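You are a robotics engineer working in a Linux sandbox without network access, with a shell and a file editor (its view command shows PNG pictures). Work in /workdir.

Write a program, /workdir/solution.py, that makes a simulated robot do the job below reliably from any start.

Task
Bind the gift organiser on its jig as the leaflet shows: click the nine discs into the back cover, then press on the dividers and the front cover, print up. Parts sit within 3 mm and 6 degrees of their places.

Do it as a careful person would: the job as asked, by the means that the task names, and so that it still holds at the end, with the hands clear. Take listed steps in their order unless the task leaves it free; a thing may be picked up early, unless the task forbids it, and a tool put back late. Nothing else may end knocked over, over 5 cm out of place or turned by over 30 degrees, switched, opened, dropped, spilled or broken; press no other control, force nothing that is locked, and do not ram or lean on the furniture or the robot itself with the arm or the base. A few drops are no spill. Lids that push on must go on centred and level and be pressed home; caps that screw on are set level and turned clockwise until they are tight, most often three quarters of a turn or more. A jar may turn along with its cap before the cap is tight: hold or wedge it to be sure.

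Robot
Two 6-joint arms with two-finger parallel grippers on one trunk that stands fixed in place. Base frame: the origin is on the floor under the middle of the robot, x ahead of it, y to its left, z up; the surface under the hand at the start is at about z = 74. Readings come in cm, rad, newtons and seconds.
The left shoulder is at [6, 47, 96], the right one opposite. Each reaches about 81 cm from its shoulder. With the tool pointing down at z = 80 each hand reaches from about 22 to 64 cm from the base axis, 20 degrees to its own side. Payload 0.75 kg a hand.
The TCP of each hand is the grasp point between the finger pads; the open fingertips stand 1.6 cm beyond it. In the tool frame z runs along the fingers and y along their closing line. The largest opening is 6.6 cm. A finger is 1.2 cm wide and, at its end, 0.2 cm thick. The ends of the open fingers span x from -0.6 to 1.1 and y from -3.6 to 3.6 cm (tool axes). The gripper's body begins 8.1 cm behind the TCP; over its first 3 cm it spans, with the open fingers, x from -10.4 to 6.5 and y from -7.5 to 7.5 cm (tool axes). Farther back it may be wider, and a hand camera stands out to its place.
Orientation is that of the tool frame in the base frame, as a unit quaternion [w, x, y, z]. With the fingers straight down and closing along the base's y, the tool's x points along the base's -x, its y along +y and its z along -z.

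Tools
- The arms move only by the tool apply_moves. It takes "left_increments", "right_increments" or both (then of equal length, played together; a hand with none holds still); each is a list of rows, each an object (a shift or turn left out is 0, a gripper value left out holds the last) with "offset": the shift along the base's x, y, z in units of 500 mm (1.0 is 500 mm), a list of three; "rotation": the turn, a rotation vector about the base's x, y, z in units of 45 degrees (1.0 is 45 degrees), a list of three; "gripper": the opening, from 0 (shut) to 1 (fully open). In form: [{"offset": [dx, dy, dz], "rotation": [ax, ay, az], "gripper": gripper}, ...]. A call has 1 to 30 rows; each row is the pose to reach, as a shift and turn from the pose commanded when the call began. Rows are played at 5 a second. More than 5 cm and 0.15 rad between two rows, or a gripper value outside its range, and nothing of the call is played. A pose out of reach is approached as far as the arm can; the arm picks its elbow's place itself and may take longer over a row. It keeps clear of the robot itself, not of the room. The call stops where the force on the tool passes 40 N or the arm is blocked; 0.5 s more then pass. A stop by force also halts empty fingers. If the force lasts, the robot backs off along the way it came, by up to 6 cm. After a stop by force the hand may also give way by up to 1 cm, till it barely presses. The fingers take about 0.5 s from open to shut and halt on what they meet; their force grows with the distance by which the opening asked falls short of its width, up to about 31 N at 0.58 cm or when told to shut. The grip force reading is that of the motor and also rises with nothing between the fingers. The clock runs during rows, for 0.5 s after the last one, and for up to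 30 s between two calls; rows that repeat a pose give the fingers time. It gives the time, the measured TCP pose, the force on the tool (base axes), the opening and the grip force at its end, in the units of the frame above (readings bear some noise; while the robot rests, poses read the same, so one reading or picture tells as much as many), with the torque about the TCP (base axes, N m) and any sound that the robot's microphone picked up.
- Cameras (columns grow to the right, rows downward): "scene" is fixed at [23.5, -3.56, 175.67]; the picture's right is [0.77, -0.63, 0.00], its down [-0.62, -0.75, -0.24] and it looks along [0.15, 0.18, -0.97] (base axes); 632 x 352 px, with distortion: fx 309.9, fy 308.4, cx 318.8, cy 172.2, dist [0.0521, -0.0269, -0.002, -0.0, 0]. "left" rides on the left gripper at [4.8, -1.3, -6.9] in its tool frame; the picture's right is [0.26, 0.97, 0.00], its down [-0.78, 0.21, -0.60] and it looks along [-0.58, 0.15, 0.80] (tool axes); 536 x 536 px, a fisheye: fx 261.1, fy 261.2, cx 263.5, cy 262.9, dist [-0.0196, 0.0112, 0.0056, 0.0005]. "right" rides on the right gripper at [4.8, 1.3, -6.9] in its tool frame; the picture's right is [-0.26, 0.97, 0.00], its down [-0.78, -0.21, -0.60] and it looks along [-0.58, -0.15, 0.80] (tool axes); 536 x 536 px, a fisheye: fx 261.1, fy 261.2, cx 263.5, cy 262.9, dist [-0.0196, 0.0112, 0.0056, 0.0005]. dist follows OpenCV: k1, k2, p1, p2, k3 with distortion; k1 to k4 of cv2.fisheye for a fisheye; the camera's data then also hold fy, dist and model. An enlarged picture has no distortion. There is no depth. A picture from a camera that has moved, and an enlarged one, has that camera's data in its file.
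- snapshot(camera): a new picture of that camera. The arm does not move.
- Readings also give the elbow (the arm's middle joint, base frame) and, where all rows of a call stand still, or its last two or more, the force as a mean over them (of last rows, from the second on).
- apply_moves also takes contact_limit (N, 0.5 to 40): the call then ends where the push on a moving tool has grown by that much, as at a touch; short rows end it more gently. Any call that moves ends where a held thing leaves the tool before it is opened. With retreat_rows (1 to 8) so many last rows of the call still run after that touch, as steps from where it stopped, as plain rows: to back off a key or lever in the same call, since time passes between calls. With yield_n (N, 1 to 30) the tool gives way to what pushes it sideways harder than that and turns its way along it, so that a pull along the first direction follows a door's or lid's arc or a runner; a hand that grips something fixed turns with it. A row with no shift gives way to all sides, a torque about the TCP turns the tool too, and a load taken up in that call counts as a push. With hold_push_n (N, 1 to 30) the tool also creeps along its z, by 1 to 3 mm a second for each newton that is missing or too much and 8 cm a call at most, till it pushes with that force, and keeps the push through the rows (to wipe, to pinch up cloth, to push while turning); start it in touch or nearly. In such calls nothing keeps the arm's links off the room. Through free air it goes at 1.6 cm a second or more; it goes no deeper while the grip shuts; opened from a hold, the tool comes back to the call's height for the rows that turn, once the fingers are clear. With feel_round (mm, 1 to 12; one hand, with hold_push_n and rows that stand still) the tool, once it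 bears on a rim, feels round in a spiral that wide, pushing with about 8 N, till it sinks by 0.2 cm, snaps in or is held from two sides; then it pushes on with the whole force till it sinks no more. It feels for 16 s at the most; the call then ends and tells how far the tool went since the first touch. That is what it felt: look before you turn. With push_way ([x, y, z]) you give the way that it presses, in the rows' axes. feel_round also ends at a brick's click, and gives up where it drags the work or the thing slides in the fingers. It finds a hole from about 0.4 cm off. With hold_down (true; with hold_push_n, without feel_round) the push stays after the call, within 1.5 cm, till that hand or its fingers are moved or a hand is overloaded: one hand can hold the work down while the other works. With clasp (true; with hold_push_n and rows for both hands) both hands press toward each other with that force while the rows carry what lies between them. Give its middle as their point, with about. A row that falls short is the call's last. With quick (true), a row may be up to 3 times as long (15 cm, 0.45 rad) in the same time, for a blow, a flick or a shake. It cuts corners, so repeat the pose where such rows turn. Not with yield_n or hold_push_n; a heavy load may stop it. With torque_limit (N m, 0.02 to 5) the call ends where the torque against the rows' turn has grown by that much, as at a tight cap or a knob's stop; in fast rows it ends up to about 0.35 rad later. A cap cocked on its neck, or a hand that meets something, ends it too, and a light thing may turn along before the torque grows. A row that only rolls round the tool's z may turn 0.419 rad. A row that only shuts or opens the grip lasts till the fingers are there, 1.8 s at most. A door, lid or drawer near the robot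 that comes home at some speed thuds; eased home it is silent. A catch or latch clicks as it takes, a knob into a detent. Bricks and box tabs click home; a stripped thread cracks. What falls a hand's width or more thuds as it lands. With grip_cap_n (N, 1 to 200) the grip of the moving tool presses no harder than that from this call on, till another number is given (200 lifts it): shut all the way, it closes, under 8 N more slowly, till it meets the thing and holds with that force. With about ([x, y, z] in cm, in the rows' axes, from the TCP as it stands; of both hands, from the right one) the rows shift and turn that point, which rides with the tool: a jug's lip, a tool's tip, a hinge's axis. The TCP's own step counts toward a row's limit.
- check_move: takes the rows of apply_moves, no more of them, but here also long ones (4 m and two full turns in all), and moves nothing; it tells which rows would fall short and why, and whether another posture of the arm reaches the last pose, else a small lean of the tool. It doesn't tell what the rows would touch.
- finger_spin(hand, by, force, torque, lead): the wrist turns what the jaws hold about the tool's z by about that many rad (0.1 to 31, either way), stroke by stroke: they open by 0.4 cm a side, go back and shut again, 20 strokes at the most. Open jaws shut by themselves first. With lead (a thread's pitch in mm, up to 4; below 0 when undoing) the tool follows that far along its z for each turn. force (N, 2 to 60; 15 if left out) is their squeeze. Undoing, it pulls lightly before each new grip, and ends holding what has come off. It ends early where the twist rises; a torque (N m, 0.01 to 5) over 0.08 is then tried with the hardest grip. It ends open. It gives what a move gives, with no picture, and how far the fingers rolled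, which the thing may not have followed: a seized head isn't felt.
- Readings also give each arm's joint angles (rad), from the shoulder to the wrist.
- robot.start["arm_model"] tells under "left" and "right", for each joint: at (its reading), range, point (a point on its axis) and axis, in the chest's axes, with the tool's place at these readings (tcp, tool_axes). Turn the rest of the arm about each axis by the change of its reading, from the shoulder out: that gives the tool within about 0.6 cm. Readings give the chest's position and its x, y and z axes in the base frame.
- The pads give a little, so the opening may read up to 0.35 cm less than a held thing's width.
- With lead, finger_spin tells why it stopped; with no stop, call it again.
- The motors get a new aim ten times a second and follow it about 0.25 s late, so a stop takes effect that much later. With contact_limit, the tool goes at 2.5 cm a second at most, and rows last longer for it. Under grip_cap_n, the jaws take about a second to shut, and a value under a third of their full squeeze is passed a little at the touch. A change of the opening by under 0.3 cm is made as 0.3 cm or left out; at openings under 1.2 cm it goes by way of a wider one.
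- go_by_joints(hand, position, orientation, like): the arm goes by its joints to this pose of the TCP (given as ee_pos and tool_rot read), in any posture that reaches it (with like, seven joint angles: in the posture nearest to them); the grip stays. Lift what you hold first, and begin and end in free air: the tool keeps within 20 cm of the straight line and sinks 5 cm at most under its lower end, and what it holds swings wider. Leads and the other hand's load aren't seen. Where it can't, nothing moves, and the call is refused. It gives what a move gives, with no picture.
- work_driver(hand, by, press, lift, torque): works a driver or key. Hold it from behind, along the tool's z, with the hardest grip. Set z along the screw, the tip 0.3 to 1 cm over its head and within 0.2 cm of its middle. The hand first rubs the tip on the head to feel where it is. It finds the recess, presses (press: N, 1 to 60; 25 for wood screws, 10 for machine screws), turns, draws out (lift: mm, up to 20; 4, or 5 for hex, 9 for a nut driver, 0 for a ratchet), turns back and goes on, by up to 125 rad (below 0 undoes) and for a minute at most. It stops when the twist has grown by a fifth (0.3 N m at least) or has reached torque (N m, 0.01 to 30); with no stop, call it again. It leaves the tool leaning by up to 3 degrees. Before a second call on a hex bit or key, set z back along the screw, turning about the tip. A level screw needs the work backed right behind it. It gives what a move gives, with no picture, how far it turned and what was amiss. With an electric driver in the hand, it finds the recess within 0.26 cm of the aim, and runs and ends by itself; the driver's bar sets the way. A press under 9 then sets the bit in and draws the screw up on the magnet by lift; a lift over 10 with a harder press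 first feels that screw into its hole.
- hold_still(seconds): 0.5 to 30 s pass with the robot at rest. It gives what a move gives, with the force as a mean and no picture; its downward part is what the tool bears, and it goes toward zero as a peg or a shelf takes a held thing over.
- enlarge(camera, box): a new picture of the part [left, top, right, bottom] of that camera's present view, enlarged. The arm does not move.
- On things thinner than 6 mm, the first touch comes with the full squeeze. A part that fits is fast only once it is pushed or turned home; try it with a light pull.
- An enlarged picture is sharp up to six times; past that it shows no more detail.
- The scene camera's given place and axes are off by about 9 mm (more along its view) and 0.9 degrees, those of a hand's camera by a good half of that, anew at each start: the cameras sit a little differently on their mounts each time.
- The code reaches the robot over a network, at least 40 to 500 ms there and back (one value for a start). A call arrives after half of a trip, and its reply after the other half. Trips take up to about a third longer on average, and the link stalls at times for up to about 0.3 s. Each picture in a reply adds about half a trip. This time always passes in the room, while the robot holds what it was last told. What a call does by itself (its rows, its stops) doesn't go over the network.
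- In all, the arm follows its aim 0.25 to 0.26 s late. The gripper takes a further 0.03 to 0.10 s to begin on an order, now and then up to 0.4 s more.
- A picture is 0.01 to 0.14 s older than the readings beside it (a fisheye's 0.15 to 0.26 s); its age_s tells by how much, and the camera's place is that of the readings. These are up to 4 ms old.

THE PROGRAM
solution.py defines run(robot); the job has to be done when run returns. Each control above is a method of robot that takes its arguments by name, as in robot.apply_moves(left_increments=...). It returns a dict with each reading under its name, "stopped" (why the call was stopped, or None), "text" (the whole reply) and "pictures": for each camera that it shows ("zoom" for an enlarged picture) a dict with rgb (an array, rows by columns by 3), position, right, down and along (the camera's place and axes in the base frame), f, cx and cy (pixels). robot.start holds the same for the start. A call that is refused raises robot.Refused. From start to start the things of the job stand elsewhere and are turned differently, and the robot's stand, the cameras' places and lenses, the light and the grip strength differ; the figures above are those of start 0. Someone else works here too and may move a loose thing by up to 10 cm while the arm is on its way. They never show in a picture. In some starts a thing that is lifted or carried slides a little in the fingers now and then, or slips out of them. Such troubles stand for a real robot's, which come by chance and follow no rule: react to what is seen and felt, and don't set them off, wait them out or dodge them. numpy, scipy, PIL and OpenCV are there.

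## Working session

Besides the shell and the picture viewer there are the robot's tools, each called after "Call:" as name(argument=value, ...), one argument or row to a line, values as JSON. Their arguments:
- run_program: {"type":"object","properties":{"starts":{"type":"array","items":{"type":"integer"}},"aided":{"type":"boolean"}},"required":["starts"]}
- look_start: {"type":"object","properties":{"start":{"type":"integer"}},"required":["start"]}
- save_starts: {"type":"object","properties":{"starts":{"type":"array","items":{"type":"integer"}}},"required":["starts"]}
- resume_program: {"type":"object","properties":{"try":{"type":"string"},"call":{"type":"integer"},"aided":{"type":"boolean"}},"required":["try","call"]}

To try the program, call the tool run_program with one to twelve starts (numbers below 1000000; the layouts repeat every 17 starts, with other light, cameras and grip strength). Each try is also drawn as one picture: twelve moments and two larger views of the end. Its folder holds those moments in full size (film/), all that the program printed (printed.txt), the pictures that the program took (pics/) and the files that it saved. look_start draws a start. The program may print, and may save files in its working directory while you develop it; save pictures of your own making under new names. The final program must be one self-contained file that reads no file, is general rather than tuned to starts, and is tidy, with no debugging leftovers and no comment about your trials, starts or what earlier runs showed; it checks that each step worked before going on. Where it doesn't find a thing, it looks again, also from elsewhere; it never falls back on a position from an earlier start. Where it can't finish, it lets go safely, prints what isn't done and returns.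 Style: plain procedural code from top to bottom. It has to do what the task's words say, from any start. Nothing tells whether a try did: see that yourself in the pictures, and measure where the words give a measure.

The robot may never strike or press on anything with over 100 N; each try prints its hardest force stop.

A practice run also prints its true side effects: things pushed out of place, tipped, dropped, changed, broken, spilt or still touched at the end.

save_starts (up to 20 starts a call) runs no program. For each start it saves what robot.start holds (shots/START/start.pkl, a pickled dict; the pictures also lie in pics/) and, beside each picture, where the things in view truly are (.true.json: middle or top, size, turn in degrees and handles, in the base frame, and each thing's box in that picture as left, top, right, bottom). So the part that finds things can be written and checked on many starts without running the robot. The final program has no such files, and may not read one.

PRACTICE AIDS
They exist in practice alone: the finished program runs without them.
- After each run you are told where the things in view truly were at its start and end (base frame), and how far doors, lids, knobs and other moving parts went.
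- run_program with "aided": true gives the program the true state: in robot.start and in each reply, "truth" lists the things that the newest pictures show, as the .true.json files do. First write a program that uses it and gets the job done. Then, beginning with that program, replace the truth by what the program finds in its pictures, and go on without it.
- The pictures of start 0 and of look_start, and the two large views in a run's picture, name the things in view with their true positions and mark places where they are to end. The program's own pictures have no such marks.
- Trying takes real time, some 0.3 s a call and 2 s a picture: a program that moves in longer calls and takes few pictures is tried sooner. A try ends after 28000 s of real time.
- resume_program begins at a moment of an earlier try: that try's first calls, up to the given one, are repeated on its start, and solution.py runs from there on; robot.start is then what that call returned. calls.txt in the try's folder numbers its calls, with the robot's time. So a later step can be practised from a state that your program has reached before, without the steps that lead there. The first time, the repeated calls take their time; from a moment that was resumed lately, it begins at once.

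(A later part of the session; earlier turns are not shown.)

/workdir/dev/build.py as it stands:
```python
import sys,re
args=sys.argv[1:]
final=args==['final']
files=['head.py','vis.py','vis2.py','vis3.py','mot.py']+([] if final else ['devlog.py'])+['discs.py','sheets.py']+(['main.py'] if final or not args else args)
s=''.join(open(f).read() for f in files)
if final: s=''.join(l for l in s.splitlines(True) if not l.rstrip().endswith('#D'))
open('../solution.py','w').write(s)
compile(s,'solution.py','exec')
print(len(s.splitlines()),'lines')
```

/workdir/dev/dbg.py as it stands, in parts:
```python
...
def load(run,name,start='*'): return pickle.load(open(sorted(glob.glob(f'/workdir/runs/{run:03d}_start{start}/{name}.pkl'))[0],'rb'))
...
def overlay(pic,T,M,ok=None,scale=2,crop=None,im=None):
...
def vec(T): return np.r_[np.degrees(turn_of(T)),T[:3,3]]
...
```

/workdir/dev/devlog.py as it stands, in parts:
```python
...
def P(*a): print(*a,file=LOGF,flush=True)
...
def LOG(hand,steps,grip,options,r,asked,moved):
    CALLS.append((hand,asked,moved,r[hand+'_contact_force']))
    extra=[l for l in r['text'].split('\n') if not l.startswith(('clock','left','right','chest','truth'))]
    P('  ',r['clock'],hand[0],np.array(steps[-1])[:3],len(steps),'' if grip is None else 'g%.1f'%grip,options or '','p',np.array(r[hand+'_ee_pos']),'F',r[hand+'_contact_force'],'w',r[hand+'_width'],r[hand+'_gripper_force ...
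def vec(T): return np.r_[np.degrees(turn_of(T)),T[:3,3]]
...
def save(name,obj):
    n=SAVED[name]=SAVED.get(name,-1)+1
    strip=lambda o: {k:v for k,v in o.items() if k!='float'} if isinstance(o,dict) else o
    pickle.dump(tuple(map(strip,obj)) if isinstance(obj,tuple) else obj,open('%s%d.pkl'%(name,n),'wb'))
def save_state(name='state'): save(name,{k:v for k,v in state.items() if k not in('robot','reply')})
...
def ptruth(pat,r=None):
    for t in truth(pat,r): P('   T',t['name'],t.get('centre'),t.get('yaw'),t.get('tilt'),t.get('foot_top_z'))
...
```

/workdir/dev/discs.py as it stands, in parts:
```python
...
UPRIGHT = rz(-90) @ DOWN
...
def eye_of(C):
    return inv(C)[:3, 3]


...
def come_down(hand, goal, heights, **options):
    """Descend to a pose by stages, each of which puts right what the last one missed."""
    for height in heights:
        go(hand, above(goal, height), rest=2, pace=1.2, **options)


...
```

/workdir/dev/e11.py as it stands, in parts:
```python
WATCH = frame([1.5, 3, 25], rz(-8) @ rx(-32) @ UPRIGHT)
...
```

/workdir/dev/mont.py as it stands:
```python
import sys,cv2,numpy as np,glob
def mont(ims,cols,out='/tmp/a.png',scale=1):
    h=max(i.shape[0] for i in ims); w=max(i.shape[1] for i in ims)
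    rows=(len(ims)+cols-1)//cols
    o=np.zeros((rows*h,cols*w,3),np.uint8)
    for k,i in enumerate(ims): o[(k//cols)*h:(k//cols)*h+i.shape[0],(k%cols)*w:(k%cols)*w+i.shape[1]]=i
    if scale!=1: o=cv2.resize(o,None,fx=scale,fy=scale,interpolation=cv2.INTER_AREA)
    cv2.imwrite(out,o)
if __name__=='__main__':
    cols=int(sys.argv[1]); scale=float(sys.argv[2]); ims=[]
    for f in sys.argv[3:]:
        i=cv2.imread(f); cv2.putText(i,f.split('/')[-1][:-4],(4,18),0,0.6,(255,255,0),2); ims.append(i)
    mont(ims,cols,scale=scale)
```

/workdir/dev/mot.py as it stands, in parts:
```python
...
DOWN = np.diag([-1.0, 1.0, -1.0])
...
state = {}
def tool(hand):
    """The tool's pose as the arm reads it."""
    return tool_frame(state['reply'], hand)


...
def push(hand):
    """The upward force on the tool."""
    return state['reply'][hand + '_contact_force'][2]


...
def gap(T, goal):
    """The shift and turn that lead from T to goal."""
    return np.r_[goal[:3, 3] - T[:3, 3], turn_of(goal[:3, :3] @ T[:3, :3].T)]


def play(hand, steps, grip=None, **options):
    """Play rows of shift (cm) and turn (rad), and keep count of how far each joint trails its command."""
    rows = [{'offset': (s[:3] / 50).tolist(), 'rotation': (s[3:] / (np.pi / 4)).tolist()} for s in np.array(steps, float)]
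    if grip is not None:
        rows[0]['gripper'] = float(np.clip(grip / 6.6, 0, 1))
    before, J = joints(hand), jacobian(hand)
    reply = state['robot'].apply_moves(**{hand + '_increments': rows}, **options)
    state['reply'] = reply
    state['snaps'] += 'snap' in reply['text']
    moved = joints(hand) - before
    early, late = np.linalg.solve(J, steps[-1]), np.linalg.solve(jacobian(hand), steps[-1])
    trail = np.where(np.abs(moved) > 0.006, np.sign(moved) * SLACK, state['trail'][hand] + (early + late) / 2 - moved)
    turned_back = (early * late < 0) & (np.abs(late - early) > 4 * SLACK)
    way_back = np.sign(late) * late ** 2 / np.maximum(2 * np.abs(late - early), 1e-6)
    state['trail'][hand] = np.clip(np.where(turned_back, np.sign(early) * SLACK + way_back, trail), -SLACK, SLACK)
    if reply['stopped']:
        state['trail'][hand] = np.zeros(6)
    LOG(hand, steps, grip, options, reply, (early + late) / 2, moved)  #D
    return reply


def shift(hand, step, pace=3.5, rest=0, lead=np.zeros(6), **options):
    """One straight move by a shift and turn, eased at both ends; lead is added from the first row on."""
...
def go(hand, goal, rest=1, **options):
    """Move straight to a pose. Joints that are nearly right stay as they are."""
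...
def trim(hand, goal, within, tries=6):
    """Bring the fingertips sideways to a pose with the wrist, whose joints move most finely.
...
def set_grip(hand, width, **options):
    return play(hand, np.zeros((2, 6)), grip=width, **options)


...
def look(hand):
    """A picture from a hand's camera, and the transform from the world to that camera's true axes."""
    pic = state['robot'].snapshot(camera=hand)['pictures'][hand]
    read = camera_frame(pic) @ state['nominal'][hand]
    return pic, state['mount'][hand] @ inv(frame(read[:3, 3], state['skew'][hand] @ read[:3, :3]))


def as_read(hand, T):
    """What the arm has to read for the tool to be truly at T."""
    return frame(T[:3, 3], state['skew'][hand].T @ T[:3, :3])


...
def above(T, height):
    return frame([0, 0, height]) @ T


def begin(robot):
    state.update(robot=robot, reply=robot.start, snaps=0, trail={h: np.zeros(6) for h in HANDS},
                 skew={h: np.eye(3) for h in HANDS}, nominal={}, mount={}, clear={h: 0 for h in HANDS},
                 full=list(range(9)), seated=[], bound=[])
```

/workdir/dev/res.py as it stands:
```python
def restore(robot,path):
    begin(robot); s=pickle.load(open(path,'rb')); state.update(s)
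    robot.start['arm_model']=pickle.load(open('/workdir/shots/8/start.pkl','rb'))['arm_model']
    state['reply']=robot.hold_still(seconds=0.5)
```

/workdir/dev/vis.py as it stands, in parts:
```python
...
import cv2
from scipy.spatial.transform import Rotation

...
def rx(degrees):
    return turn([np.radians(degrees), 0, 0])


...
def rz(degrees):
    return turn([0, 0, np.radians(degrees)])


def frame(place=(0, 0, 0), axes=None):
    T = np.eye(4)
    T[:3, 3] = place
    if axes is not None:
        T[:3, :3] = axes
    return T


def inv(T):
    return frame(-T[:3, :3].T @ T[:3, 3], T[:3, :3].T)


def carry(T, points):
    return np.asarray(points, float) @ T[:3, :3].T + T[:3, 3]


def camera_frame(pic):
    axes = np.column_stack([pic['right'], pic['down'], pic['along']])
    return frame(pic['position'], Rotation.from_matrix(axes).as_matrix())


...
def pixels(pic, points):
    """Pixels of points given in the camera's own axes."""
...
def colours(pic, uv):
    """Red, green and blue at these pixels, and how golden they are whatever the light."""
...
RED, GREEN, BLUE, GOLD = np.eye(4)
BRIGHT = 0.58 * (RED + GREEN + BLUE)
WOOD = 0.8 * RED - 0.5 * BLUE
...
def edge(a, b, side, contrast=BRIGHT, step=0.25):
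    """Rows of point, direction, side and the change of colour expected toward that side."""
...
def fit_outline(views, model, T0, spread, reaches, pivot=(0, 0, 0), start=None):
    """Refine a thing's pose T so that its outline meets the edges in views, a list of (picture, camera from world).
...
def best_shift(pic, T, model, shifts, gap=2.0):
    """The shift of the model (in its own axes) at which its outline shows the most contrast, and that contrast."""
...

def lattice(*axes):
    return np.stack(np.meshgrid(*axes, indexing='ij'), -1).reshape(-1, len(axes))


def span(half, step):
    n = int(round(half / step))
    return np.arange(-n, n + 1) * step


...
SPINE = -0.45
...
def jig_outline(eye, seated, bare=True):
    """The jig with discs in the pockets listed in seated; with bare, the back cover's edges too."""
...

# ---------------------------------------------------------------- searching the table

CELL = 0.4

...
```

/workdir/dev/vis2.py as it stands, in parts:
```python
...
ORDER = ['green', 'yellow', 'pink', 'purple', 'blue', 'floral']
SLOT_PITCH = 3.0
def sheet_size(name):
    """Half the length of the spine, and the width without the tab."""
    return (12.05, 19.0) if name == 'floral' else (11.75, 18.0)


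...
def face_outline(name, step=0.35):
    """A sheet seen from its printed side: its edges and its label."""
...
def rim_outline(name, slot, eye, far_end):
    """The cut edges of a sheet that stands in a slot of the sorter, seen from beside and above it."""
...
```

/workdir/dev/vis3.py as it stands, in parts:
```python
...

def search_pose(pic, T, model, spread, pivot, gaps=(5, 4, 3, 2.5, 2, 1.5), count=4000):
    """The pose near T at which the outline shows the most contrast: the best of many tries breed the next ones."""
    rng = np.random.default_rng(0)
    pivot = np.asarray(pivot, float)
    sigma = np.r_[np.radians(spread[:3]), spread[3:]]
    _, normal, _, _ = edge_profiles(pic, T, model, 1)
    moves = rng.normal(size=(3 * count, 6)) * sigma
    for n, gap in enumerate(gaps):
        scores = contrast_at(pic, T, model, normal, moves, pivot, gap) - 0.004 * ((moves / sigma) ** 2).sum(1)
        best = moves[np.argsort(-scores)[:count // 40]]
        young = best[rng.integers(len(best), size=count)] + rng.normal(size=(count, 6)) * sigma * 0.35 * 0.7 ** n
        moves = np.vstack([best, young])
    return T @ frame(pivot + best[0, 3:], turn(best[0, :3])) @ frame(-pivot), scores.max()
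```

View /tmp/a.png

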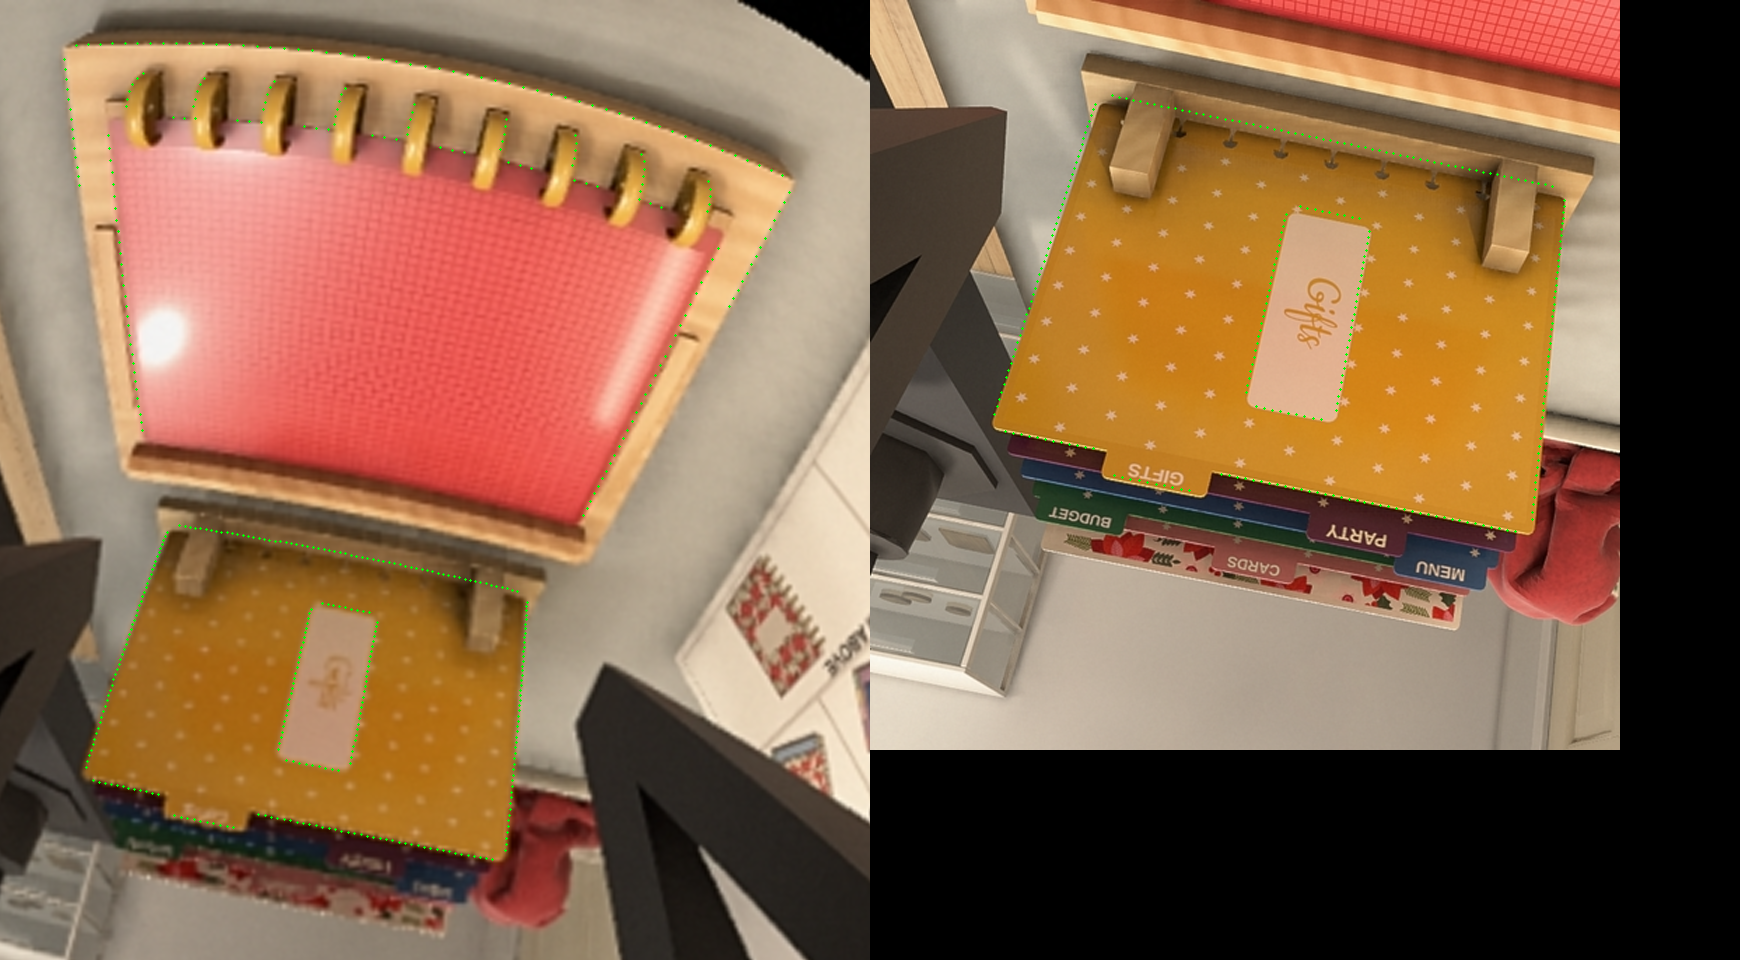

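```bash
cd /workdir/dev
python3 - <<'E'
s=open('vis.py').read()
v3=open('vis3.py').read()
s=s.replace("def lattice(*axes):", v3+"\n\ndef lattice(*axes):")
s=s.replace('''

# ---------------------------------------------------------------- searching the table''','''

def jig_far_outline():
    """The jig's sides and the fence opposite the pockets."""
    parts = [edge((s * 13.69, -4, 0), (s * 13.69, -18.5, 0), (-s, 0, 0), WOOD, 0.45) for s in (-1, 1)]
    return np.vstack(parts + [edge((-11.5, -20.85, 1.83), (11.5, -20.85, 1.83), (0, 1, 0), RED, 0.45),
                              edge((-11.5, -19.55, 1.3), (11.5, -19.55, 1.3), (0, -1, 0), BRIGHT, 0.7)])


# ---------------------------------------------------------------- searching the table''')
open('vis.py','w').write(s)
E
rm vis3.py; sed -i "s/'vis3.py',//" build.py; sed -i "/vis3.py/d" dbg.py
cat > sheets.py <<'E'


# ---------------------------------------------------------------- watching the sheets
# The left hand watches while the right one carries. Poses of sheets are kept in the jig's frame. The sorter's pose
# is that of a sheet in its first slot.

WATCHES = [frame([1.5, 3, 25], rz(-8) @ rx(-32) @ UPRIGHT), frame([-2, 1, 22], rx(-30) @ UPRIGHT),
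           frame([5, 1, 22], rz(-16) @ rx(-30) @ UPRIGHT)]
STANDING = rx(-90)
SORTER_FLOOR = -1.37
TINTS = {'green': [(35, 75, 40)], 'yellow': [(200, 135, 20)], 'pink': [(170, 85, 85)], 'purple': [(85, 35, 55)],
         'blue': [(40, 70, 100)], 'floral': [(170, 35, 35), (215, 170, 145)]}


def watch(first=0):
    """Take the left hand to where it overlooks the jig and the sorter, and measure its camera against the jig."""
    for pose in WATCHES[first:] + WATCHES[:first]:
        go('left', as_read('left', state['jig'] @ pose), grip=6.6, rest=2)
        pic, C = look('left')
        C = C @ state['jig']
        model = np.vstack([jig_outline(eye_of(C), state['seated'], not state['bound']), jig_far_outline()])
        start, _ = search_pose(pic, C, model[::3], [4, 4, 4, 0.5, 0.5, 0.5], pose[:3, 3])
        T, on = fit_outline([(pic, C)], model, np.eye(4), [5, 5, 5, 0.5, 0.5, 0.5], [4, 3, 2, 2], pose[:3, 3], inv(C) @ start)
        P('watch', vec(frame(-pose[:3, 3]) @ T @ frame(pose[:3, 3])), on.mean())  #D
        save('watch', (pic, C @ T, model, on, C))  #D
        if on.mean() > 0.45:
            state['eye'] = C @ T
            return pic
    return None


def see_sheet(pic, name, guess, spread, pivot):
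    """The pose of a sheet near guess in a picture of the watching hand, or None."""
    model, eye = face_outline(name), state['eye']
    start, _ = search_pose(pic, eye @ guess, model[::2], spread, pivot)
    S, on = fit_outline([(pic, eye)], model, guess, 1.5 * np.array(spread), [3, 2, 2], pivot, inv(eye) @ start)
    P('sheet', name, vec(S), on.mean(), vec(frame(-np.array(pivot)) @ inv(guess) @ S @ frame(pivot)))  #D
    save('sheet', (pic, eye, S, name, on, guess, spread, pivot))  #D
    return S if on.mean() > 0.45 else None


def in_slot(sorter, slot):
    return sorter @ frame([0, 0, -slot * SLOT_PITCH])


def see_sorter(pic):
    """Measure the sorter by its foremost sheet: where it was last, else anywhere beside the jig."""
    slot = min(state['slots'], default=0)
    name = state['slots'].get(slot)
    spread, middle = [1, 2, 0.4, 0.5, 0.2, 0.5], (0, -9, 0)
    S = None if state['sorter'] is None else see_sheet(pic, name, in_slot(state['sorter'], slot), spread, middle)
    if S is None:
        found = []
        for yaw in span(36, 6):
            guess = frame([0, -40, SORTER_FLOOR], rz(yaw) @ STANDING)
            step, score = best_shift(pic, state['eye'] @ guess, face_outline(name, 0.6), lattice(span(24, 0.4), [0], span(18, 0.6)))
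            found.append((score, guess @ frame(step)))
        S = see_sheet(pic, name, max(found, key=lambda f: f[0])[1], spread, middle)
    if S is None:
        return False
    yaw = np.degrees(np.arctan2(S[1, 0], S[0, 0]))
    state['sorter'] = in_slot(frame(np.r_[carry(S, middle)[:2], SORTER_FLOOR], rz(yaw) @ STANDING), -slot)
    return True


def name_slots(pic):
    """Tell the sheets in the sorter apart by the strips of them that show over one another."""
    eye = state['eye']
    strips = [carry(in_slot(state['sorter'], slot), lattice(span(10.5, 0.1), [-17.72], [0.35])) for slot in range(6)]
    corners = pixels(pic, carry(eye, np.vstack(strips)))
    box = np.clip(np.r_[corners.min(0) - 15, corners.max(0) + 15], 0, pic['rgb'].shape[0] - 1)
    zoom = state['robot'].enlarge(camera='left', box=[int(b) for b in box])['pictures']['zoom']
    eye = inv(camera_frame(zoom)) @ camera_frame(pic) @ eye
    likeness = np.zeros((6, 6))
    for slot, strip in enumerate(strips):
        seen = colours(zoom, pixels(zoom, carry(eye, strip)))[:, :3] + 5
        for k, name in enumerate(ORDER):
            tints = np.array(TINTS[name]) + 5
            apart = seen[:, None] / seen.sum(1)[:, None, None] - tints / tints.sum(1)[:, None]
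            likeness[slot, k] = np.exp(-(apart ** 2).sum(2).min(1) / 0.1 ** 2).mean()
    slots, names = linear_sum_assignment(-likeness)
    P('likeness\n', likeness)  #D
    save('names', (zoom, eye, strips))  #D
    if likeness[slots, names].mean() > 0.3:
        state['slots'] = {int(slot): ORDER[k] for slot, k in zip(slots, names)}
    return bool(state['slots'])


def find_sorter():
    for first in range(len(WATCHES)):
        pic = watch(first)
        if pic and see_sorter(pic) and (state['slots'] or name_slots(pic)):
            return True
        state['sorter'] = None
    return False


# ---------------------------------------------------------------- taking a sheet

PEEK = frame([0, 4.5, -8])
INCLINE = 58


def grip_on(name):
    """The tool on a sheet: by the corner nearest the robot, with the fingers pointing at the sheet's middle."""
    half, width = sheet_size(name)
    return frame([3.75 - half, 1.3 - width, 0], rz(-45) @ rx(90) @ DOWN)


def for_right(T):
    """A pose in the jig's frame, in the right arm's world."""
    return frame(state['offset']) @ state['jig'] @ T


def see_corner(slot):
    """Measure the sorter with the right camera. Returns the pose of the sheet in this slot, or None."""
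    pic, C = look('right')
    guess, p = for_right(state['sorter']), tool('right')[:3, 3]
    pivot = carry(inv(guess), p)

    def model(slots):
        return np.vstack([rim_outline(state['slots'][k], k, eye_of(C @ guess), k == min(state['slots'])) for k in slots])

    near = [k for k in state['slots'] if abs(k - slot + 0.5) < 4]
    spread = np.array([1.5, 1.5, 1.5, 0.5, 0.3, 0.5] if state['bound'] else [3, 3, 3, 0.8, 0.5, 0.8])
    start, _ = search_pose(pic, C @ guess, model(near)[::2], spread, pivot, 4000)
    T, on = fit_outline([(pic, C)], model(near), guess, spread, [4, 3, 2, 2], pivot, inv(C) @ start)
    S, own = fit_outline([(pic, C)], model([slot]), T, [1, 0.1, 0.1, 0.02, 0.02, 0.05], [8, 5, 3, 2], (0, 0, -slot * SLOT_PITCH))
    P('corner', vec(frame(-pivot) @ inv(guess) @ T @ frame(pivot)), on.mean(), 'lean', vec(inv(T) @ S)[0], own.mean())  #D
    save('corner', (pic, C, guess, T, S, model(near), model([slot]), dict(state['slots']), slot, pivot))  #D
    if own.mean() < 0.3:
        return None
    E = guess[:3, :3] @ T[:3, :3].T
    level = frame(p, E) @ frame(-p)
    state['skew']['right'] = E @ state['skew']['right']
    state['offset'] = state['offset'] + (level @ T)[:3, 3] - guess[:3, 3]
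    return in_slot(level @ S, slot)


def take_sheet(name):
    """Lift a sheet out of the sorter."""
    slot = next(k for k, n in state['slots'].items() if n == name)
    grip, sorter = grip_on(name), state['sorter']
    peek = as_read('right', for_right(in_slot(sorter, slot)) @ grip @ PEEK)
    go('right', above(peek, 3), grip=6.6)
    go('right', peek, rest=2)
    if not see_sorter(look('left')[0]) or np.linalg.norm(gap(sorter, state['sorter'])[:3]) > 1.5:
        return False
    S = see_corner(slot)
    if S is None:
        return False
    goal = as_read('right', S @ grip)
    neighbours = (slot - 1 in state['slots']) + (slot + 1 in state['slots'])
    go('right', goal @ frame([0, 0, -7.5]), grip=(3.0, 2.1, 1.5)[neighbours])
    for back in (5.5, 3, 1.2, 0):
        stage = goal @ frame([0, 0, -back])
        go('right', stage, rest=2, pace=1.0)
        if back > 5:
            trim('right', stage, (0.3, 0.12))
        P('stage', vec(inv(stage) @ tool('right')))  #D
    set_grip('right', 0)
    go('right', above(goal, 3), pace=1.0, rest=0)
    go('right', above(goal, 21.5), rest=0)
    P('lifted', vec(inv(above(goal, 21.5)) @ tool('right')))  #D
    del state['slots'][slot]
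    return True


# ---------------------------------------------------------------- laying a sheet on the discs

def stack():
    """The height of the top of what is bound."""
    return 0.12 + 0.2 * len(state['bound'])


def inclined(height):
    return frame([0, SPINE, height], rx(-INCLINE))


def steer(name, S, goal, spread, pace=1.0):
    """Move the held sheet from S to goal, and measure where it has got to."""
    before = tool('right')
    go('right', for_right(goal) @ inv(for_right(S)) @ before, rest=2, pace=pace)
    guess = inv(for_right(np.eye(4))) @ tool('right') @ inv(before) @ for_right(S)
    return see_sheet(look('left')[0], name, guess, spread, grip_on(name)[:3, 3])


def astray(S, goal):
    """How far the spine is off: along itself, and at its worse end across and in height."""
    return np.abs(carry(S, [[-10, 0, 0], [10, 0, 0]]) - carry(goal, [[-10, 0, 0], [10, 0, 0]])).max(0)


def set_on_discs(name):
    """Carry the held sheet to the jig, and lower its spine between the discs. Returns its pose, or None."""
    grip = grip_on(name)
    hover = as_read('right', for_right(inclined(7)) @ grip)
    go('right', frame([hover[0, 3], state['jig'][1, 3] - 22, state['jig'][2, 3] + 34.5], hover[:3, :3]), rest=0)
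    go('right', hover, rest=2)
    S = see_sheet(look('left')[0], name, inclined(7), [4, 4, 4, 0.8, 0.8, 0.8], grip[:3, 3])
    fine = [1, 1, 1, 0.3, 0.3, 0.3]
    for _ in range(3):
        for height in (4.2, 3.2, 2.9, 2.8, 2.7, 2.7, 2.7):
            if S is None:
                return None
            if S[2, 3] < 3.5 and (astray(S, inclined(S[2, 3])) < (0.18, 0.35, 0.35)).all():
                break
            S = steer(name, S, inclined(height), fine)
        seat = max(0.9, stack() + 0.15)
        for height in (1.9, seat + 0.2, seat):
            if S is not None and S[2, 3] > seat + 0.35 and (height > 1.8 or push('right') < 10):
                S = steer(name, S, inclined(height), fine, 0.4)
        if S is not None and S[2, 3] < seat + 0.6 and abs(S[0, 3]) < 0.5:
            return S
        if S is not None:
            S = steer(name, S, inclined(4.5), fine)
    return None


def let_down(name, S):
    """Open the fingers and let the sheet's free edge ride down the lower one. The tool rises clear of the sorter."""
    grip, start = grip_on(name), tool('right')
    width = sheet_size(name)[1] + (name == ORDER[0])
    hinge = carry(S, [grip[0, 3], 0, 0])
    steep = np.degrees(np.arctan2(-S[2, 1], S[1, 1]))

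    def slope(degrees):
        return rx(-degrees) @ [0, -1, 0]

    def pose(u):
        done = min(u, 1)
        lean = steep + (78 - steep) * done
        foot = hinge + done * (np.array([hinge[0], SPINE, stack() + 0.3]) - hinge)
        rests = foot + width * slope(steep + (8 - steep) * done)
        on_finger = (width + grip[1, 3] + 1.7) * (1 - done ** 2)
        place = rests + (1.7 - on_finger) * slope(lean) + jaws(u) / 2 * (rx(-lean) @ [0, 0, 1]) - [0, 4 * (u - done), 0]
        return frame(start[:3, 3] + place - carry(S, grip[:3, 3]), rx(steep - lean) @ start[:3, :3])

    def jaws(u):
        return min(1.0 + 7 * u, 6.6)

    set_grip('right', jaws(0))
    stages = np.linspace(0, 1.2, 25)[1:]
    play('right', [gap(start, pose(u)) for u in np.r_[stages, stages[-1], stages[-1]]], grip=[jaws(u) for u in stages])
    P('laid', vec(inv(pose(1.2)) @ tool('right')))  #D
    for _ in range(3):
        S = see_sheet(look('left')[0], name, frame([0, SPINE, stack() + 0.3], rx(-3)), [4, 1, 2, 0.4, 0.4, 0.2], (0, 0, 0))
        if S is not None and carry(S, [0, -18, 0])[2] < 2.7:
            break
        go('right', frame([0, -0.8, 0]) @ tool('right'), pace=0.3, rest=2)
    go('right', above(tool('right'), 24), rest=0)
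    go('right', frame([-2, -14, 4]) @ tool('right'), rest=0)
    return S


def press_sheet(wipe):
    """Press the sheet home beside the middle disc. With wipe, first stroke it up against the discs."""
    touch = as_read('left', state['jig'] @ frame([1.3, -4.8 if wipe else -3.2, stack() + 2.0], UPRIGHT))
    go('left', above(touch, 6), grip=0)
    come_down('left', touch, (2.5, 0.9))
    snaps = state['snaps']
    if wipe:
        lean_on(8, 0.3)
        shift('left', [0, 2.0, 0], pace=0.2, rest=2)
    lean_on(32, 0.45)
    go('left', above(touch, 6), rest=0)
    return state['snaps'] > snaps


def lean_on(force, step):
    """Push down with the left hand till something clicks or the force is reached."""
    snaps = state['snaps']
    for _ in range(16):
        if state['snaps'] > snaps or push('left') > force or state['reply']['stopped']:
            return
        shift('left', [0, 0, -step], pace=0.25, rest=2)
E
python3 - <<'E'
s=open('vis.py').read()
s=s.replace("from scipy.spatial","from scipy.optimize import linear_sum_assignment\nfrom scipy.spatial")
s=s.replace("def search_pose(pic, T, model, spread, pivot, gaps=(5, 4, 3, 2.5, 2, 1.5), count=4000):","def search_pose(pic, T, model, spread, pivot, count=2400):").replace("enumerate(gaps)","enumerate((5, 4, 3, 2.5, 2, 1.5))")
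open('vis.py','w').write(s)
s=open('mot.py').read()
s=s.replace("""        rows[0]['gripper'] = float(np.clip(grip / 6.6, 0, 1))
""","""        for row, width in zip(rows, np.atleast_1d(grip)):
            row['gripper'] = float(np.clip(width / 6.6, 0, 1))
""")
s=s.replace("seated=[], bound=[])","seated=[], bound=[], sorter=None, slots={}, offset=np.zeros(3))")
open('mot.py','w').write(s)
s=open('devlog.py').read()
s=s.replace("'g%.1f'%grip","'g%.1f'%np.atleast_1d(grip)[-1]")
open('devlog.py','w').write(s)
E
cat > e12.py <<'E'
def run(robot):
    restore(robot,'/workdir/runs/012_start8/state0.pkl')
    for name in ORDER:
        P('=====',name); save_state()
        if not (find_sorter() and take_sheet(name)): return print('no take',name)
        S=set_on_discs(name); ptruth(name)
        if S is None: return print('no set',name)
        S=let_down(name,S); ptruth(name)
        ok=False
        for n in range(3):
            ok=press_sheet(n>0 or S is None or S[1,3]<-.8); ptruth(name)
            if ok: break
        print(name,ok,n,end='; ')
        if not ok: return
        state['bound'].append(name)
    watch()
E
python3 build.py res.py e12.py
```

```text
1055 lines
```

Call:
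resume_program(
  try="012_start8",
  call=258,
  aided=true,
)

```text
start 8: the program ran to its end; ended at 615 s after 123 calls; force stops 0; side effects: none; picture: runs/019_start8/film.png
truly, at the start (base frame, cm): gold binding disc middle [31.9, 38.4, 76.3], turned -85.0 degrees; gold binding disc middle [32.3, 33.2, 76.3], turned -85.0 degrees; gold binding disc middle [32.7, 28.0, 76.3], turned -85.0 degrees; gold binding disc middle [38.8, 39.0, 76.3], turned -85.0 degrees; gold binding disc middle [39.3, 33.8, 76.3], turned -85.0 degrees; gold binding disc middle [39.7, 28.6, 76.3], turned -85.0 degrees; gold binding disc middle [45.8, 39.5, 76.3], turned -85.0 degrees; gold binding disc middle [46.2, 34.4, 76.3], turned -85.0 degrees; gold binding disc middle [46.7, 29.2, 76.3], turned -85.0 degrees; green budget divider middle [39.4, -19.9, 84.7], turned 90.0 degrees; yellow gifts divider middle [39.4, -10.9, 84.7], turned 90.0 degrees; pink cards divider middle [39.4, -22.9, 84.7], turned 90.0 degrees; purple party divider middle [39.4, -13.9, 84.7], turned 90.0 degrees; blue menu divider middle [39.4, -16.9, 84.7], turned 90.0 degrees; floral front cover middle [39.4, -26.0, 84.7], turned -90.0 degrees; red check back cover middle [39.4, 7.8, 76.7], turned -90.0 degrees
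truly, at the end (base frame, cm): gold binding disc middle [44.5, 17.8, 77.2], turned -90.0 degrees; gold binding disc middle [36.9, 17.8, 77.2], turned -90.0 degrees; gold binding disc middle [29.3, 17.8, 77.2], turned -90.0 degrees; gold binding disc middle [47.1, 17.8, 77.2], turned -90.0 degrees; gold binding disc middle [39.5, 17.8, 77.2], turned -90.0 degrees; gold binding disc middle [31.8, 17.8, 77.2], turned -89.0 degrees; gold binding disc middle [49.6, 17.8, 77.2], turned -90.0 degrees; gold binding disc middle [42.0, 17.8, 77.2], turned -90.0 degrees; gold binding disc middle [34.4, 17.8, 77.2], turned -90.0 degrees; green budget divider middle [39.4, 7.8, 76.8], turned -90.0 degrees; yellow gifts divider middle [40.6, 6.7, 77.8], turned -90.0 degrees; pink cards divider middle [39.4, -22.9, 84.7], turned -91.0 degrees; purple party divider middle [39.5, -14.0, 84.7], turned -91.0 degrees; blue menu divider middle [39.5, -16.7, 84.7], turned 89.0 degrees; floral front cover middle [39.4, -25.8, 84.7], turned -91.0 degrees; red check back cover middle [39.5, 7.8, 76.7], turned -90.0 degrees
green True 0; yellow False 2;
```

```bash
cd /workdir/runs/019_start8; sed 's/  */ /g' log.txt | cut -c1-170 | grep -v "^ [0-9.]* l \[ 0. 0. -0" | head -130
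```

```text
===== green
 402.4 l [ 0.52 -4. 0.7 ] 9 g6.6 p [ 40.91 20.83 102.79] F [3.4, -2.3, 5.0] w 6.58 0.2 
watch [-0.62 -2.89 0.12 -0.01 -0.12 -0.06] 0.8732782369146006
sheet None [-91.18 -0.14 0.02 -0.04 -28.9 -1.27] 0.94 [-1.18 -0.1 -0.08 -0.05 -0.09 0.48]
likeness
 [[0. 0.74 0.04 0. 0. 0.02]
 [0. 0.11 0.73 0.32 0. 0.22]
 [0.01 0. 0.16 0.11 0.43 0.15]
 [0.48 0. 0.03 0.03 0.03 0.28]
 [0.05 0.01 0.61 0.21 0.05 0.3 ]
 [0.09 0.01 0.37 0.13 0. 0.53]]
 409.5 r [ -6.19 22.87 -11.26] 10 g6.6 p [ 25.72 -15.71 100.27] F [-1.0, -11.7, -2.7] w 6.61 0.1 
 411.2 r [ 0.22 0.15 -2.9 ] 4 p [ 25.9 -15.17 97.91] F [-1.1, 2.2, 5.9] w 6.61 0.1 
sheet yellow [-91.3 -0.05 -0.29 -0. -28.97 -1.07] 0.9358108108108109 [-1.3 0.26 -0.21 0.01 -0.3 -0.05]
corner [-1.81 -1.65 0.27 -0.26 0.37 0.05] 0.5808720112517581 lean 0.08079810264090097 0.6754385964912281
 417.0 r [ 0.12 -4.65 0.26] 4 g1.5 p [ 26.11 -19.69 97.42] F [1.3, 12.3, -0.6] w 1.48 0.1 
 419.0 r [ 1.34 -0.02 -2.92] 6 p [ 27.55 -19.74 95.41] F [-1.1, 1.5, 6.1] w 1.48 0.0 
stage [ 0. -0.09 -0.29 0.03 0.02 0.18]
 420.8 r [ 1.65 -0.03 -1.62] 5 p [ 29.09 -19.79 93.78] F [-0.7, 2.2, 5.8] w 1.48 0.1 
stage [ 0.23 0.17 -0.02 0.08 -0.02 -0.07]
 422.5 r [ 1.38 0.01 -1.27] 4 p [ 30.44 -19.82 92.51] F [-0.6, 1.2, 4.9] w 1.48 0.0 
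stage [ 0.34 0.17 -0.06 0.02 -0.04 -0.02]
 424.1 r [ 0.87 0.04 -0.86] 4 p [ 31.44 -19.66 91.65] F [-0.5, 1.2, 6.1] w 1.45 0.1 
stage [-0.28 -0.46 0.2 -0.09 0.12 0.09]
 425.3 r [0. 0. 0.] 2 g0.0 p [ 31.45 -19.66 91.62] F [-2.0, 2.0, 8.0] w 0.03 33.2 
 427.2 r [0.09 0.27 4.51] 5 p [ 31.37 -19.72 94.56] F [1.0, -0.4, -9.4] w 0.03 33.1 
 429.2 r [-0.08 -0.04 18.59] 6 p [ 31.65 -19.2 113.16] F [0.8, -0.7, -7.7] w 0.03 32.7 
lifted [ 0. -0.09 -0.29 -0.27 0.57 0.23]
 431.5 r [-0.04 15.71 -3.15] 7 p [ 31.58 -4.17 110.59] F [-3.5, -13.6, -5.8] w 0.03 32.9 
 434.0 r [ -0.21 12.85 -13.1 ] 8 p [31.23 8.62 97.4 ] F [-3.5, -16.3, -0.2] w 0.03 32.9 
sheet green [-61.4 0.42 0.13 -0.37 -0.96 6.35] 0.7474747474747475 [-3.41 0.29 0.3 -0.28 0.27 0.26]
 437.1 r [ 0.34 -0.61 -3.18] 6 p [31.42 8.46 94.79] F [0.4, 4.6, 4.0] w 0.03 33.3 
sheet green [-57.3 -0.31 0.28 -0.08 -0.09 4.44] 0.7845117845117845 [ 0.26 0.07 -0.01 0.04 -0.02 -0.06]
 439.9 r [ 0.04 -0.12 -1.11] 4 p [31.59 8.35 93.79] F [0.1, 3.1, 3.5] w 0.03 32.9 
sheet green [-57.6 -0.02 -0.2 0.18 -0.39 3.37] 0.835016835016835 [ 0.23 -0.05 0.06 0.01 -0.01 -0.04]
 442.7 r [-0.17 0.07 -0.33] 4 p [31.5 8.31 93.36] F [0.0, 3.5, 4.6] w 0.03 32.5 
sheet green [-57.69 0.24 -0.14 0.05 -0.48 2.91] 0.8585858585858586 [ 0.12 0.01 -0.15 0.01 -0.03 -0.01]
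 445.8 r [-0.08 0.07 -1.06] 6 p [31.5 8.26 92.29] F [-0.2, -1.3, 4.1] w 0.03 33.2 
sheet green [-58.14 -0.08 0.01 0.07 -0.62 1.81] 0.8585858585858586 [ 0.12 0.09 0.04 0.01 -0.02 -0.01]
 448.6 r [-0.06 0.16 -0.7 ] 4 p [31.5 8.32 91.61] F [-1.1, -2.8, 4.1] w 0.03 32.4 
sheet green [-56.73 -0.16 -0.05 0.09 -0.34 1.25] 0.8484848484848485 [ 1.52 -0.05 0.02 -0.01 0.03 -0.17]
 T green budget divider [39.4, 12.2, 85.6] -89.0 56 [77.6, 93.6]
 452.3 r [0. 0. 0.] 2 g1.0 p [31.53 8.34 91.62] F [1.2, 2.4, 0.5] w 1.04 0.1 
 458.4 r [ 0.03 -7.68 -9.77] 26 g6.6 p [31.08 0.71 81.19] F [0.7, 8.7, -0.3] w 6.61 0.1 
laid [ 0.15 0.33 -0.56 0.78 -0.04 0.14]
sheet green [-1.72 -0.27 -0.51 0.19 -0.45 1.02] 0.8148148148148148 [ 1.28 -0.26 -0.52 0.19 -0.04 0.6 ]
 462.0 r [ 0.12 0.49 25.78] 8 p [ 31.45 1.64 105.22] F [0.1, -2.0, -7.1] w 6.61 0.0 
 464.1 r [ -1.92 -14.13 3.68] 6 p [ 29.7 -12.09 110.59] F [3.2, 12.2, 3.0] w 6.61 0.1 
 T green budget divider [39.4, 7.8, 77.0] -90.0 0 [76.8, 77.2]
 467.0 l [ -0.03 -6.27 -17.78] 8 g0.0 p [40.5 15.12 84.93] F [-10.4, 10.8, -0.3] w 0.0 22.9 
 469.2 l [ 0.45 -0.51 -3.62] 7 p [40.93 14.58 81.24] F [-8.9, 8.2, 2.3] w 0.0 22.6 
 471.0 l [-0.17 0.46 -1.77] 5 p [41. 14.65 79.71] F [1.2, -1.6, 4.3] w 0.0 22.0 
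 482.5 l [ 0.47 -0.46 8.05] 3 p [40.88 14.75 82.92] F [-0.5, 1.1, -6.7] w 0.0 23.2 
 T green budget divider [39.4, 7.8, 76.8] -90.0 0 [76.8, 76.9]
===== yellow
 485.6 l [ 0.05 6.33 18.52] 9 g6.6 p [ 41.7 20.38 101.93] F [-1.5, -0.8, -7.6] w 6.61 0.1 
watch [-0.72 -2.81 0.08 -0. -0.12 -0.05] 0.9498207885304659
sheet yellow [-90.81 0.39 -0.61 0.12 -28.72 -1.26] 0.9391891891891891 [-0.81 0.49 -0.14 0.13 -0.11 0.18]
 489.2 r [ -3.69 7.09 -11.27] 6 g6.6 p [ 25.93 -5.97 100. ] F [-1.6, -14.1, -2.8] w 6.61 0.0 
 490.8 r [-0.11 -0.15 -3. ] 4 p [25.83 -5.87 97.34] F [0.6, 2.7, 4.5] w 6.61 0.1 
sheet yellow [-90.68 0.49 -0.28 -0.08 -28.64 -1.56] 0.9358108108108109 [-0.68 -0.15 0.13 -0.15 0.19 0.06]
corner [ 0.76 0.1 0.19 0.39 -0.03 -0.29] 0.5181058495821727 lean 0.0029862431289307094 0.6992481203007519
 495.5 r [ 0.6 -4.95 1.17] 4 g2.1 p [ 26.18 -10.61 97.29] F [0.4, 14.7, -1.3] w 2.15 0.0 
 497.5 r [ 1.67 -0.13 -3.02] 6 p [ 27.79 -10.85 95.61] F [0.3, 2.7, 6.7] w 2.15 0.1 
stage [-0.47 0.23 0.06 0.04 -0.07 -0.03]
 499.4 r [ 1.8 0.07 -1.78] 5 p [ 29.64 -10.95 93.63] F [-2.4, -2.2, 4.1] w 2.15 0.1 
stage [ 0.57 0.35 -0.12 0.11 -0.17 0.17]
 501.0 r [ 1.22 0.17 -1.08] 4 p [ 30.94 -10.67 92.67] F [-0.4, 0.1, 4.1] w 2.15 0.1 
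stage [-0.2 -0.49 0.08 -0.15 0.11 -0.03]
 502.6 r [ 0.77 -0.07 -0.94] 4 p [ 31.47 -10.58 92.03] F [-3.8, -2.7, 7.3] w 2.12 0.1 
stage [-0.44 -0.28 -0.19 -0.08 0.2 -0.4 ]
 504.1 r [0. 0. 0.] 2 g0.0 p [ 31.61 -10.69 91.88] F [-3.0, -1.0, 6.6] w 0.03 33.1 
 505.7 r [0.28 0.17 4.35] 4 p [ 31.78 -10.77 94.09] F [-0.4, -1.0, -7.8] w 0.03 32.6 
 508.1 r [-0.16 0.04 19.1 ] 7 p [ 31.99 -9.84 113.1 ] F [0.8, -1.0, -7.6] w 0.03 32.6 
lifted [ 0.17 -0.27 -0.2 -0.17 0.94 0.27]
 510.4 r [-0.21 5.63 -2.14] 7 p [ 31.78 -4.24 111.17] F [4.7, 15.6, 4.2] w 0.03 32.8 
 513.1 r [ 0.1 13.3 -14.89] 9 p [31.64 8.05 97.02] F [-3.7, -13.9, 1.3] w 0.03 32.5 
sheet yellow [-59.58 1.84 1.18 -0.56 -0.97 4.96] 0.8108108108108109 [-1.59 0.99 1.84 -0.02 1.21 -0.92]
 516.1 r [-0.07 -0.09 -1.68] 5 p [31.8 8.28 96.07] F [0.3, 3.0, 4.5] w 0.03 32.4 
sheet yellow [-57.71 -0.05 -0.21 0.18 -0.3 4.55] 0.8074324324324325 [ 0.03 -0.07 0.07 -0.06 0.04 -0.04]
 518.9 r [-0.06 -0.13 -1.29] 4 p [31.71 8.12 94.88] F [1.1, 3.7, 4.3] w 0.03 32.9 
sheet yellow [-57.68 -0.06 -0.18 0.1 -0.45 3.33] 0.8614864864864865 [ 0.03 -0.03 0.02 0.01 0.03 -0.03]
 522.1 r [-0.02 0.06 -1.36] 6 p [31.62 8.2 93.55] F [0.7, 3.3, 4.5] w 0.03 33.0 
sheet yellow [-57.84 0.12 0.2 -0.15 -0.4 1.89] 0.8783783783783784 [ 0.15 -0.01 -0.01 -0.03 0.02 -0.03]
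 524.9 r [ 0.07 0.01 -0.79] 4 p [31.66 8.22 92.88] F [0.2, -2.2, 5.2] w 0.03 32.6 
sheet yellow [-57.77 -0.06 0.11 -0.07 -0.35 1.21] 0.8682432432432432 [ 0.21 0.02 0.07 -0.01 0.05 -0.01]
 T yellow gifts divider [39.7, 12.1, 86.9] -91.0 57 [78.7, 95.1]
 528.4 r [0. 0. 0.] 2 g1.0 p [31.68 8.22 92.9 ] F [0.6, -0.8, 0.5] w 1.04 0.5 
 534.5 r [-0.02 -6.93 -9.86] 26 g6.6 p [31.45 1.14 82. ] F [1.2, 8.7, -1.3] w 6.61 0.1 
laid [ 0.5 0.36 -0.82 0.84 -0.35 0.53]
sheet yellow [-2.15 -2.45 -0.93 0.47 -1.27 0.79] 0.7668918918918919 [ 0.85 -2.42 -1. 0.47 -0.83 0.12]
 538.1 r [ 0.12 0.46 25.8 ] 8 p [ 31.91 2.05 106.14] F [0.5, -1.0, -7.1] w 6.61 0.1 
 540.2 r [ -1.91 -14.12 3.68] 6 p [ 30.03 -11.47 111.44] F [1.5, 13.4, 4.5] w 6.61 0.1 
 T yellow gifts divider [40.1, 6.3, 77.8] -92.0 5 [76.9, 78.7]
 543.1 l [ -0.8 -7.38 -19.68] 8 g0.0 p [40.58 13.5 83.64] F [-11.0, 9.7, 0.6] w 0.0 23.3 
 545.0 l [ 0.17 -0.23 -2.39] 5 p [41.01 13. 81.51] F [3.6, -2.9, 4.6] w 0.0 23.4 
 546.6 l [-0.09 0.09 -1.6 ] 4 p [40.89 13.12 79.99] F [2.8, -2.9, 4.4] w 0.0 23.4 
 556.4 l [0. 2. 0.] 12 p [40.78 14.09 78.97] F [10.3, -15.2, 7.3] w 0.0 23.5 
 566.0 l [ 0.63 -1.57 7.92] 3 p [41.04 13.9 82.09] F [-0.6, 2.6, -6.1] w 0.0 23.0 
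 T yellow gifts divider [40.5, 6.7, 77.8] -90.0 5 [76.9, 78.6]
 568.0 l [-0.14 -0.82 2.92] 3 g0.0 p [41.07 12.97 84.96] F [-1.1, 1.5, -7.0] w 0.0 23.9 
 570.0 l [-0.52 0.63 -5.38] 6 p [40.77 13.16 81.93] F [2.1, -2.7, 4.0] w 0.0 23.7 
 571.6 l [ 0.12 0. -2.06] 4 p [40.71 13.33 79.62] F [-2.6, 1.3, 4.4] w 0.0 23.4 
 581.5 l [0. 2. 0.] 12 p [40.7 14.28 78.92] F [7.8, -13.1, 7.0] w 0.0 23.3 
 589.5 l [ 0.7 -1.75 7.94] 3 p [41.1 14.09 82.49] F [0.1, 0.3, -6.1] w 0.0 23.3 
 T yellow gifts divider [40.5, 6.7, 77.8] -90.0 5 [76.9, 78.6]
 591.5 l [-0.2 -1.01 2.52] 3 g0.0 p [41.16 12.94 84.99] F [-0.6, 1.6, -7.3] w 0.0 22.8 
 593.5 l [-0.64 0.63 -5.41] 6 p [40.86 13.14 81.95] F [1.1, -0.5, 4.7] w 0.0 22.5 
 595.1 l [ 0.06 -0.05 -2.04] 4 p [40.89 13.1 79.97] F [3.7, -2.2, 4.4] w 0.0 23.2 
 604.9 l [0. 2. 0.] 12 p [40.68 14.09 78.94] F [10.1, -15.1, 6.6] w 0.0 22.9 
 614.6 l [ 0.79 -1.57 7.98] 3 p [41.27 14.19 82.14] F [-0.1, 1.4, -7.3] w 0.0 23.3 
 T yellow gifts divider [40.6, 6.7, 77.8] -90.0 5 [76.9, 78.6]
```

```bash
cd /workdir/dev; cat > t.py <<'E'
from dbg import *
for n in (0,1):
    pic,C,M,on,C0=load(19,f'watch{n}'); print('watch',pic['position'],pic['along'])
ims=[]
for n in range(17):
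    try: pic,eye,S,name,on,guess,spread,pivot=load(19,f'sheet{n}')
    except: break
    print(n,name,pic['position'],pic['along'])
    if n in (7,11,15):
        im=overlay(pic,eye@S,face_outline(name),on[0]); ims.append(overlay(pic,eye,M,im=im,crop=(130,0,450,340)))
mont(ims,3,scale=.85)
E
python3 t.py
```

```text
watch [ 41.24  28.69 106.08] [-0.027 -0.927 -0.374]
watch [ 42.15  28.24 105.31] [-0.04  -0.924 -0.379]
0 None [ 41.24  28.69 106.08] [-0.027 -0.927 -0.374]
1 yellow [ 41.2   28.75 105.93] [-0.026 -0.927 -0.375]
2 green [ 41.25  28.78 105.79] [-0.025 -0.927 -0.375]
3 green [ 41.25  28.78 105.78] [-0.025 -0.927 -0.375]
4 green [ 41.25  28.78 105.77] [-0.025 -0.927 -0.375]
5 green [ 41.25  28.78 105.77] [-0.025 -0.927 -0.375]
6 green [ 41.26  28.78 105.76] [-0.025 -0.927 -0.375]
7 green [ 41.26  28.78 105.76] [-0.025 -0.927 -0.375]
8 green [ 41.26  28.78 105.74] [-0.026 -0.927 -0.375]
9 yellow [ 42.15  28.24 105.31] [-0.04  -0.924 -0.379]
10 yellow [ 42.22  28.24 105.51] [-0.038 -0.925 -0.377]
11 yellow [ 42.2   28.29 105.94] [-0.034 -0.927 -0.373]
12 yellow [ 42.19  28.29 105.97] [-0.034 -0.927 -0.372]
13 yellow [ 42.19  28.3  106.  ] [-0.034 -0.927 -0.372]
14 yellow [ 42.18  28.3  106.03] [-0.034 -0.928 -0.372]
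15 yellow [ 42.18  28.3  106.05] [-0.034 -0.928 -0.372]
16 yellow [ 42.14  28.3  106.12] [-0.033 -0.928 -0.371]
```

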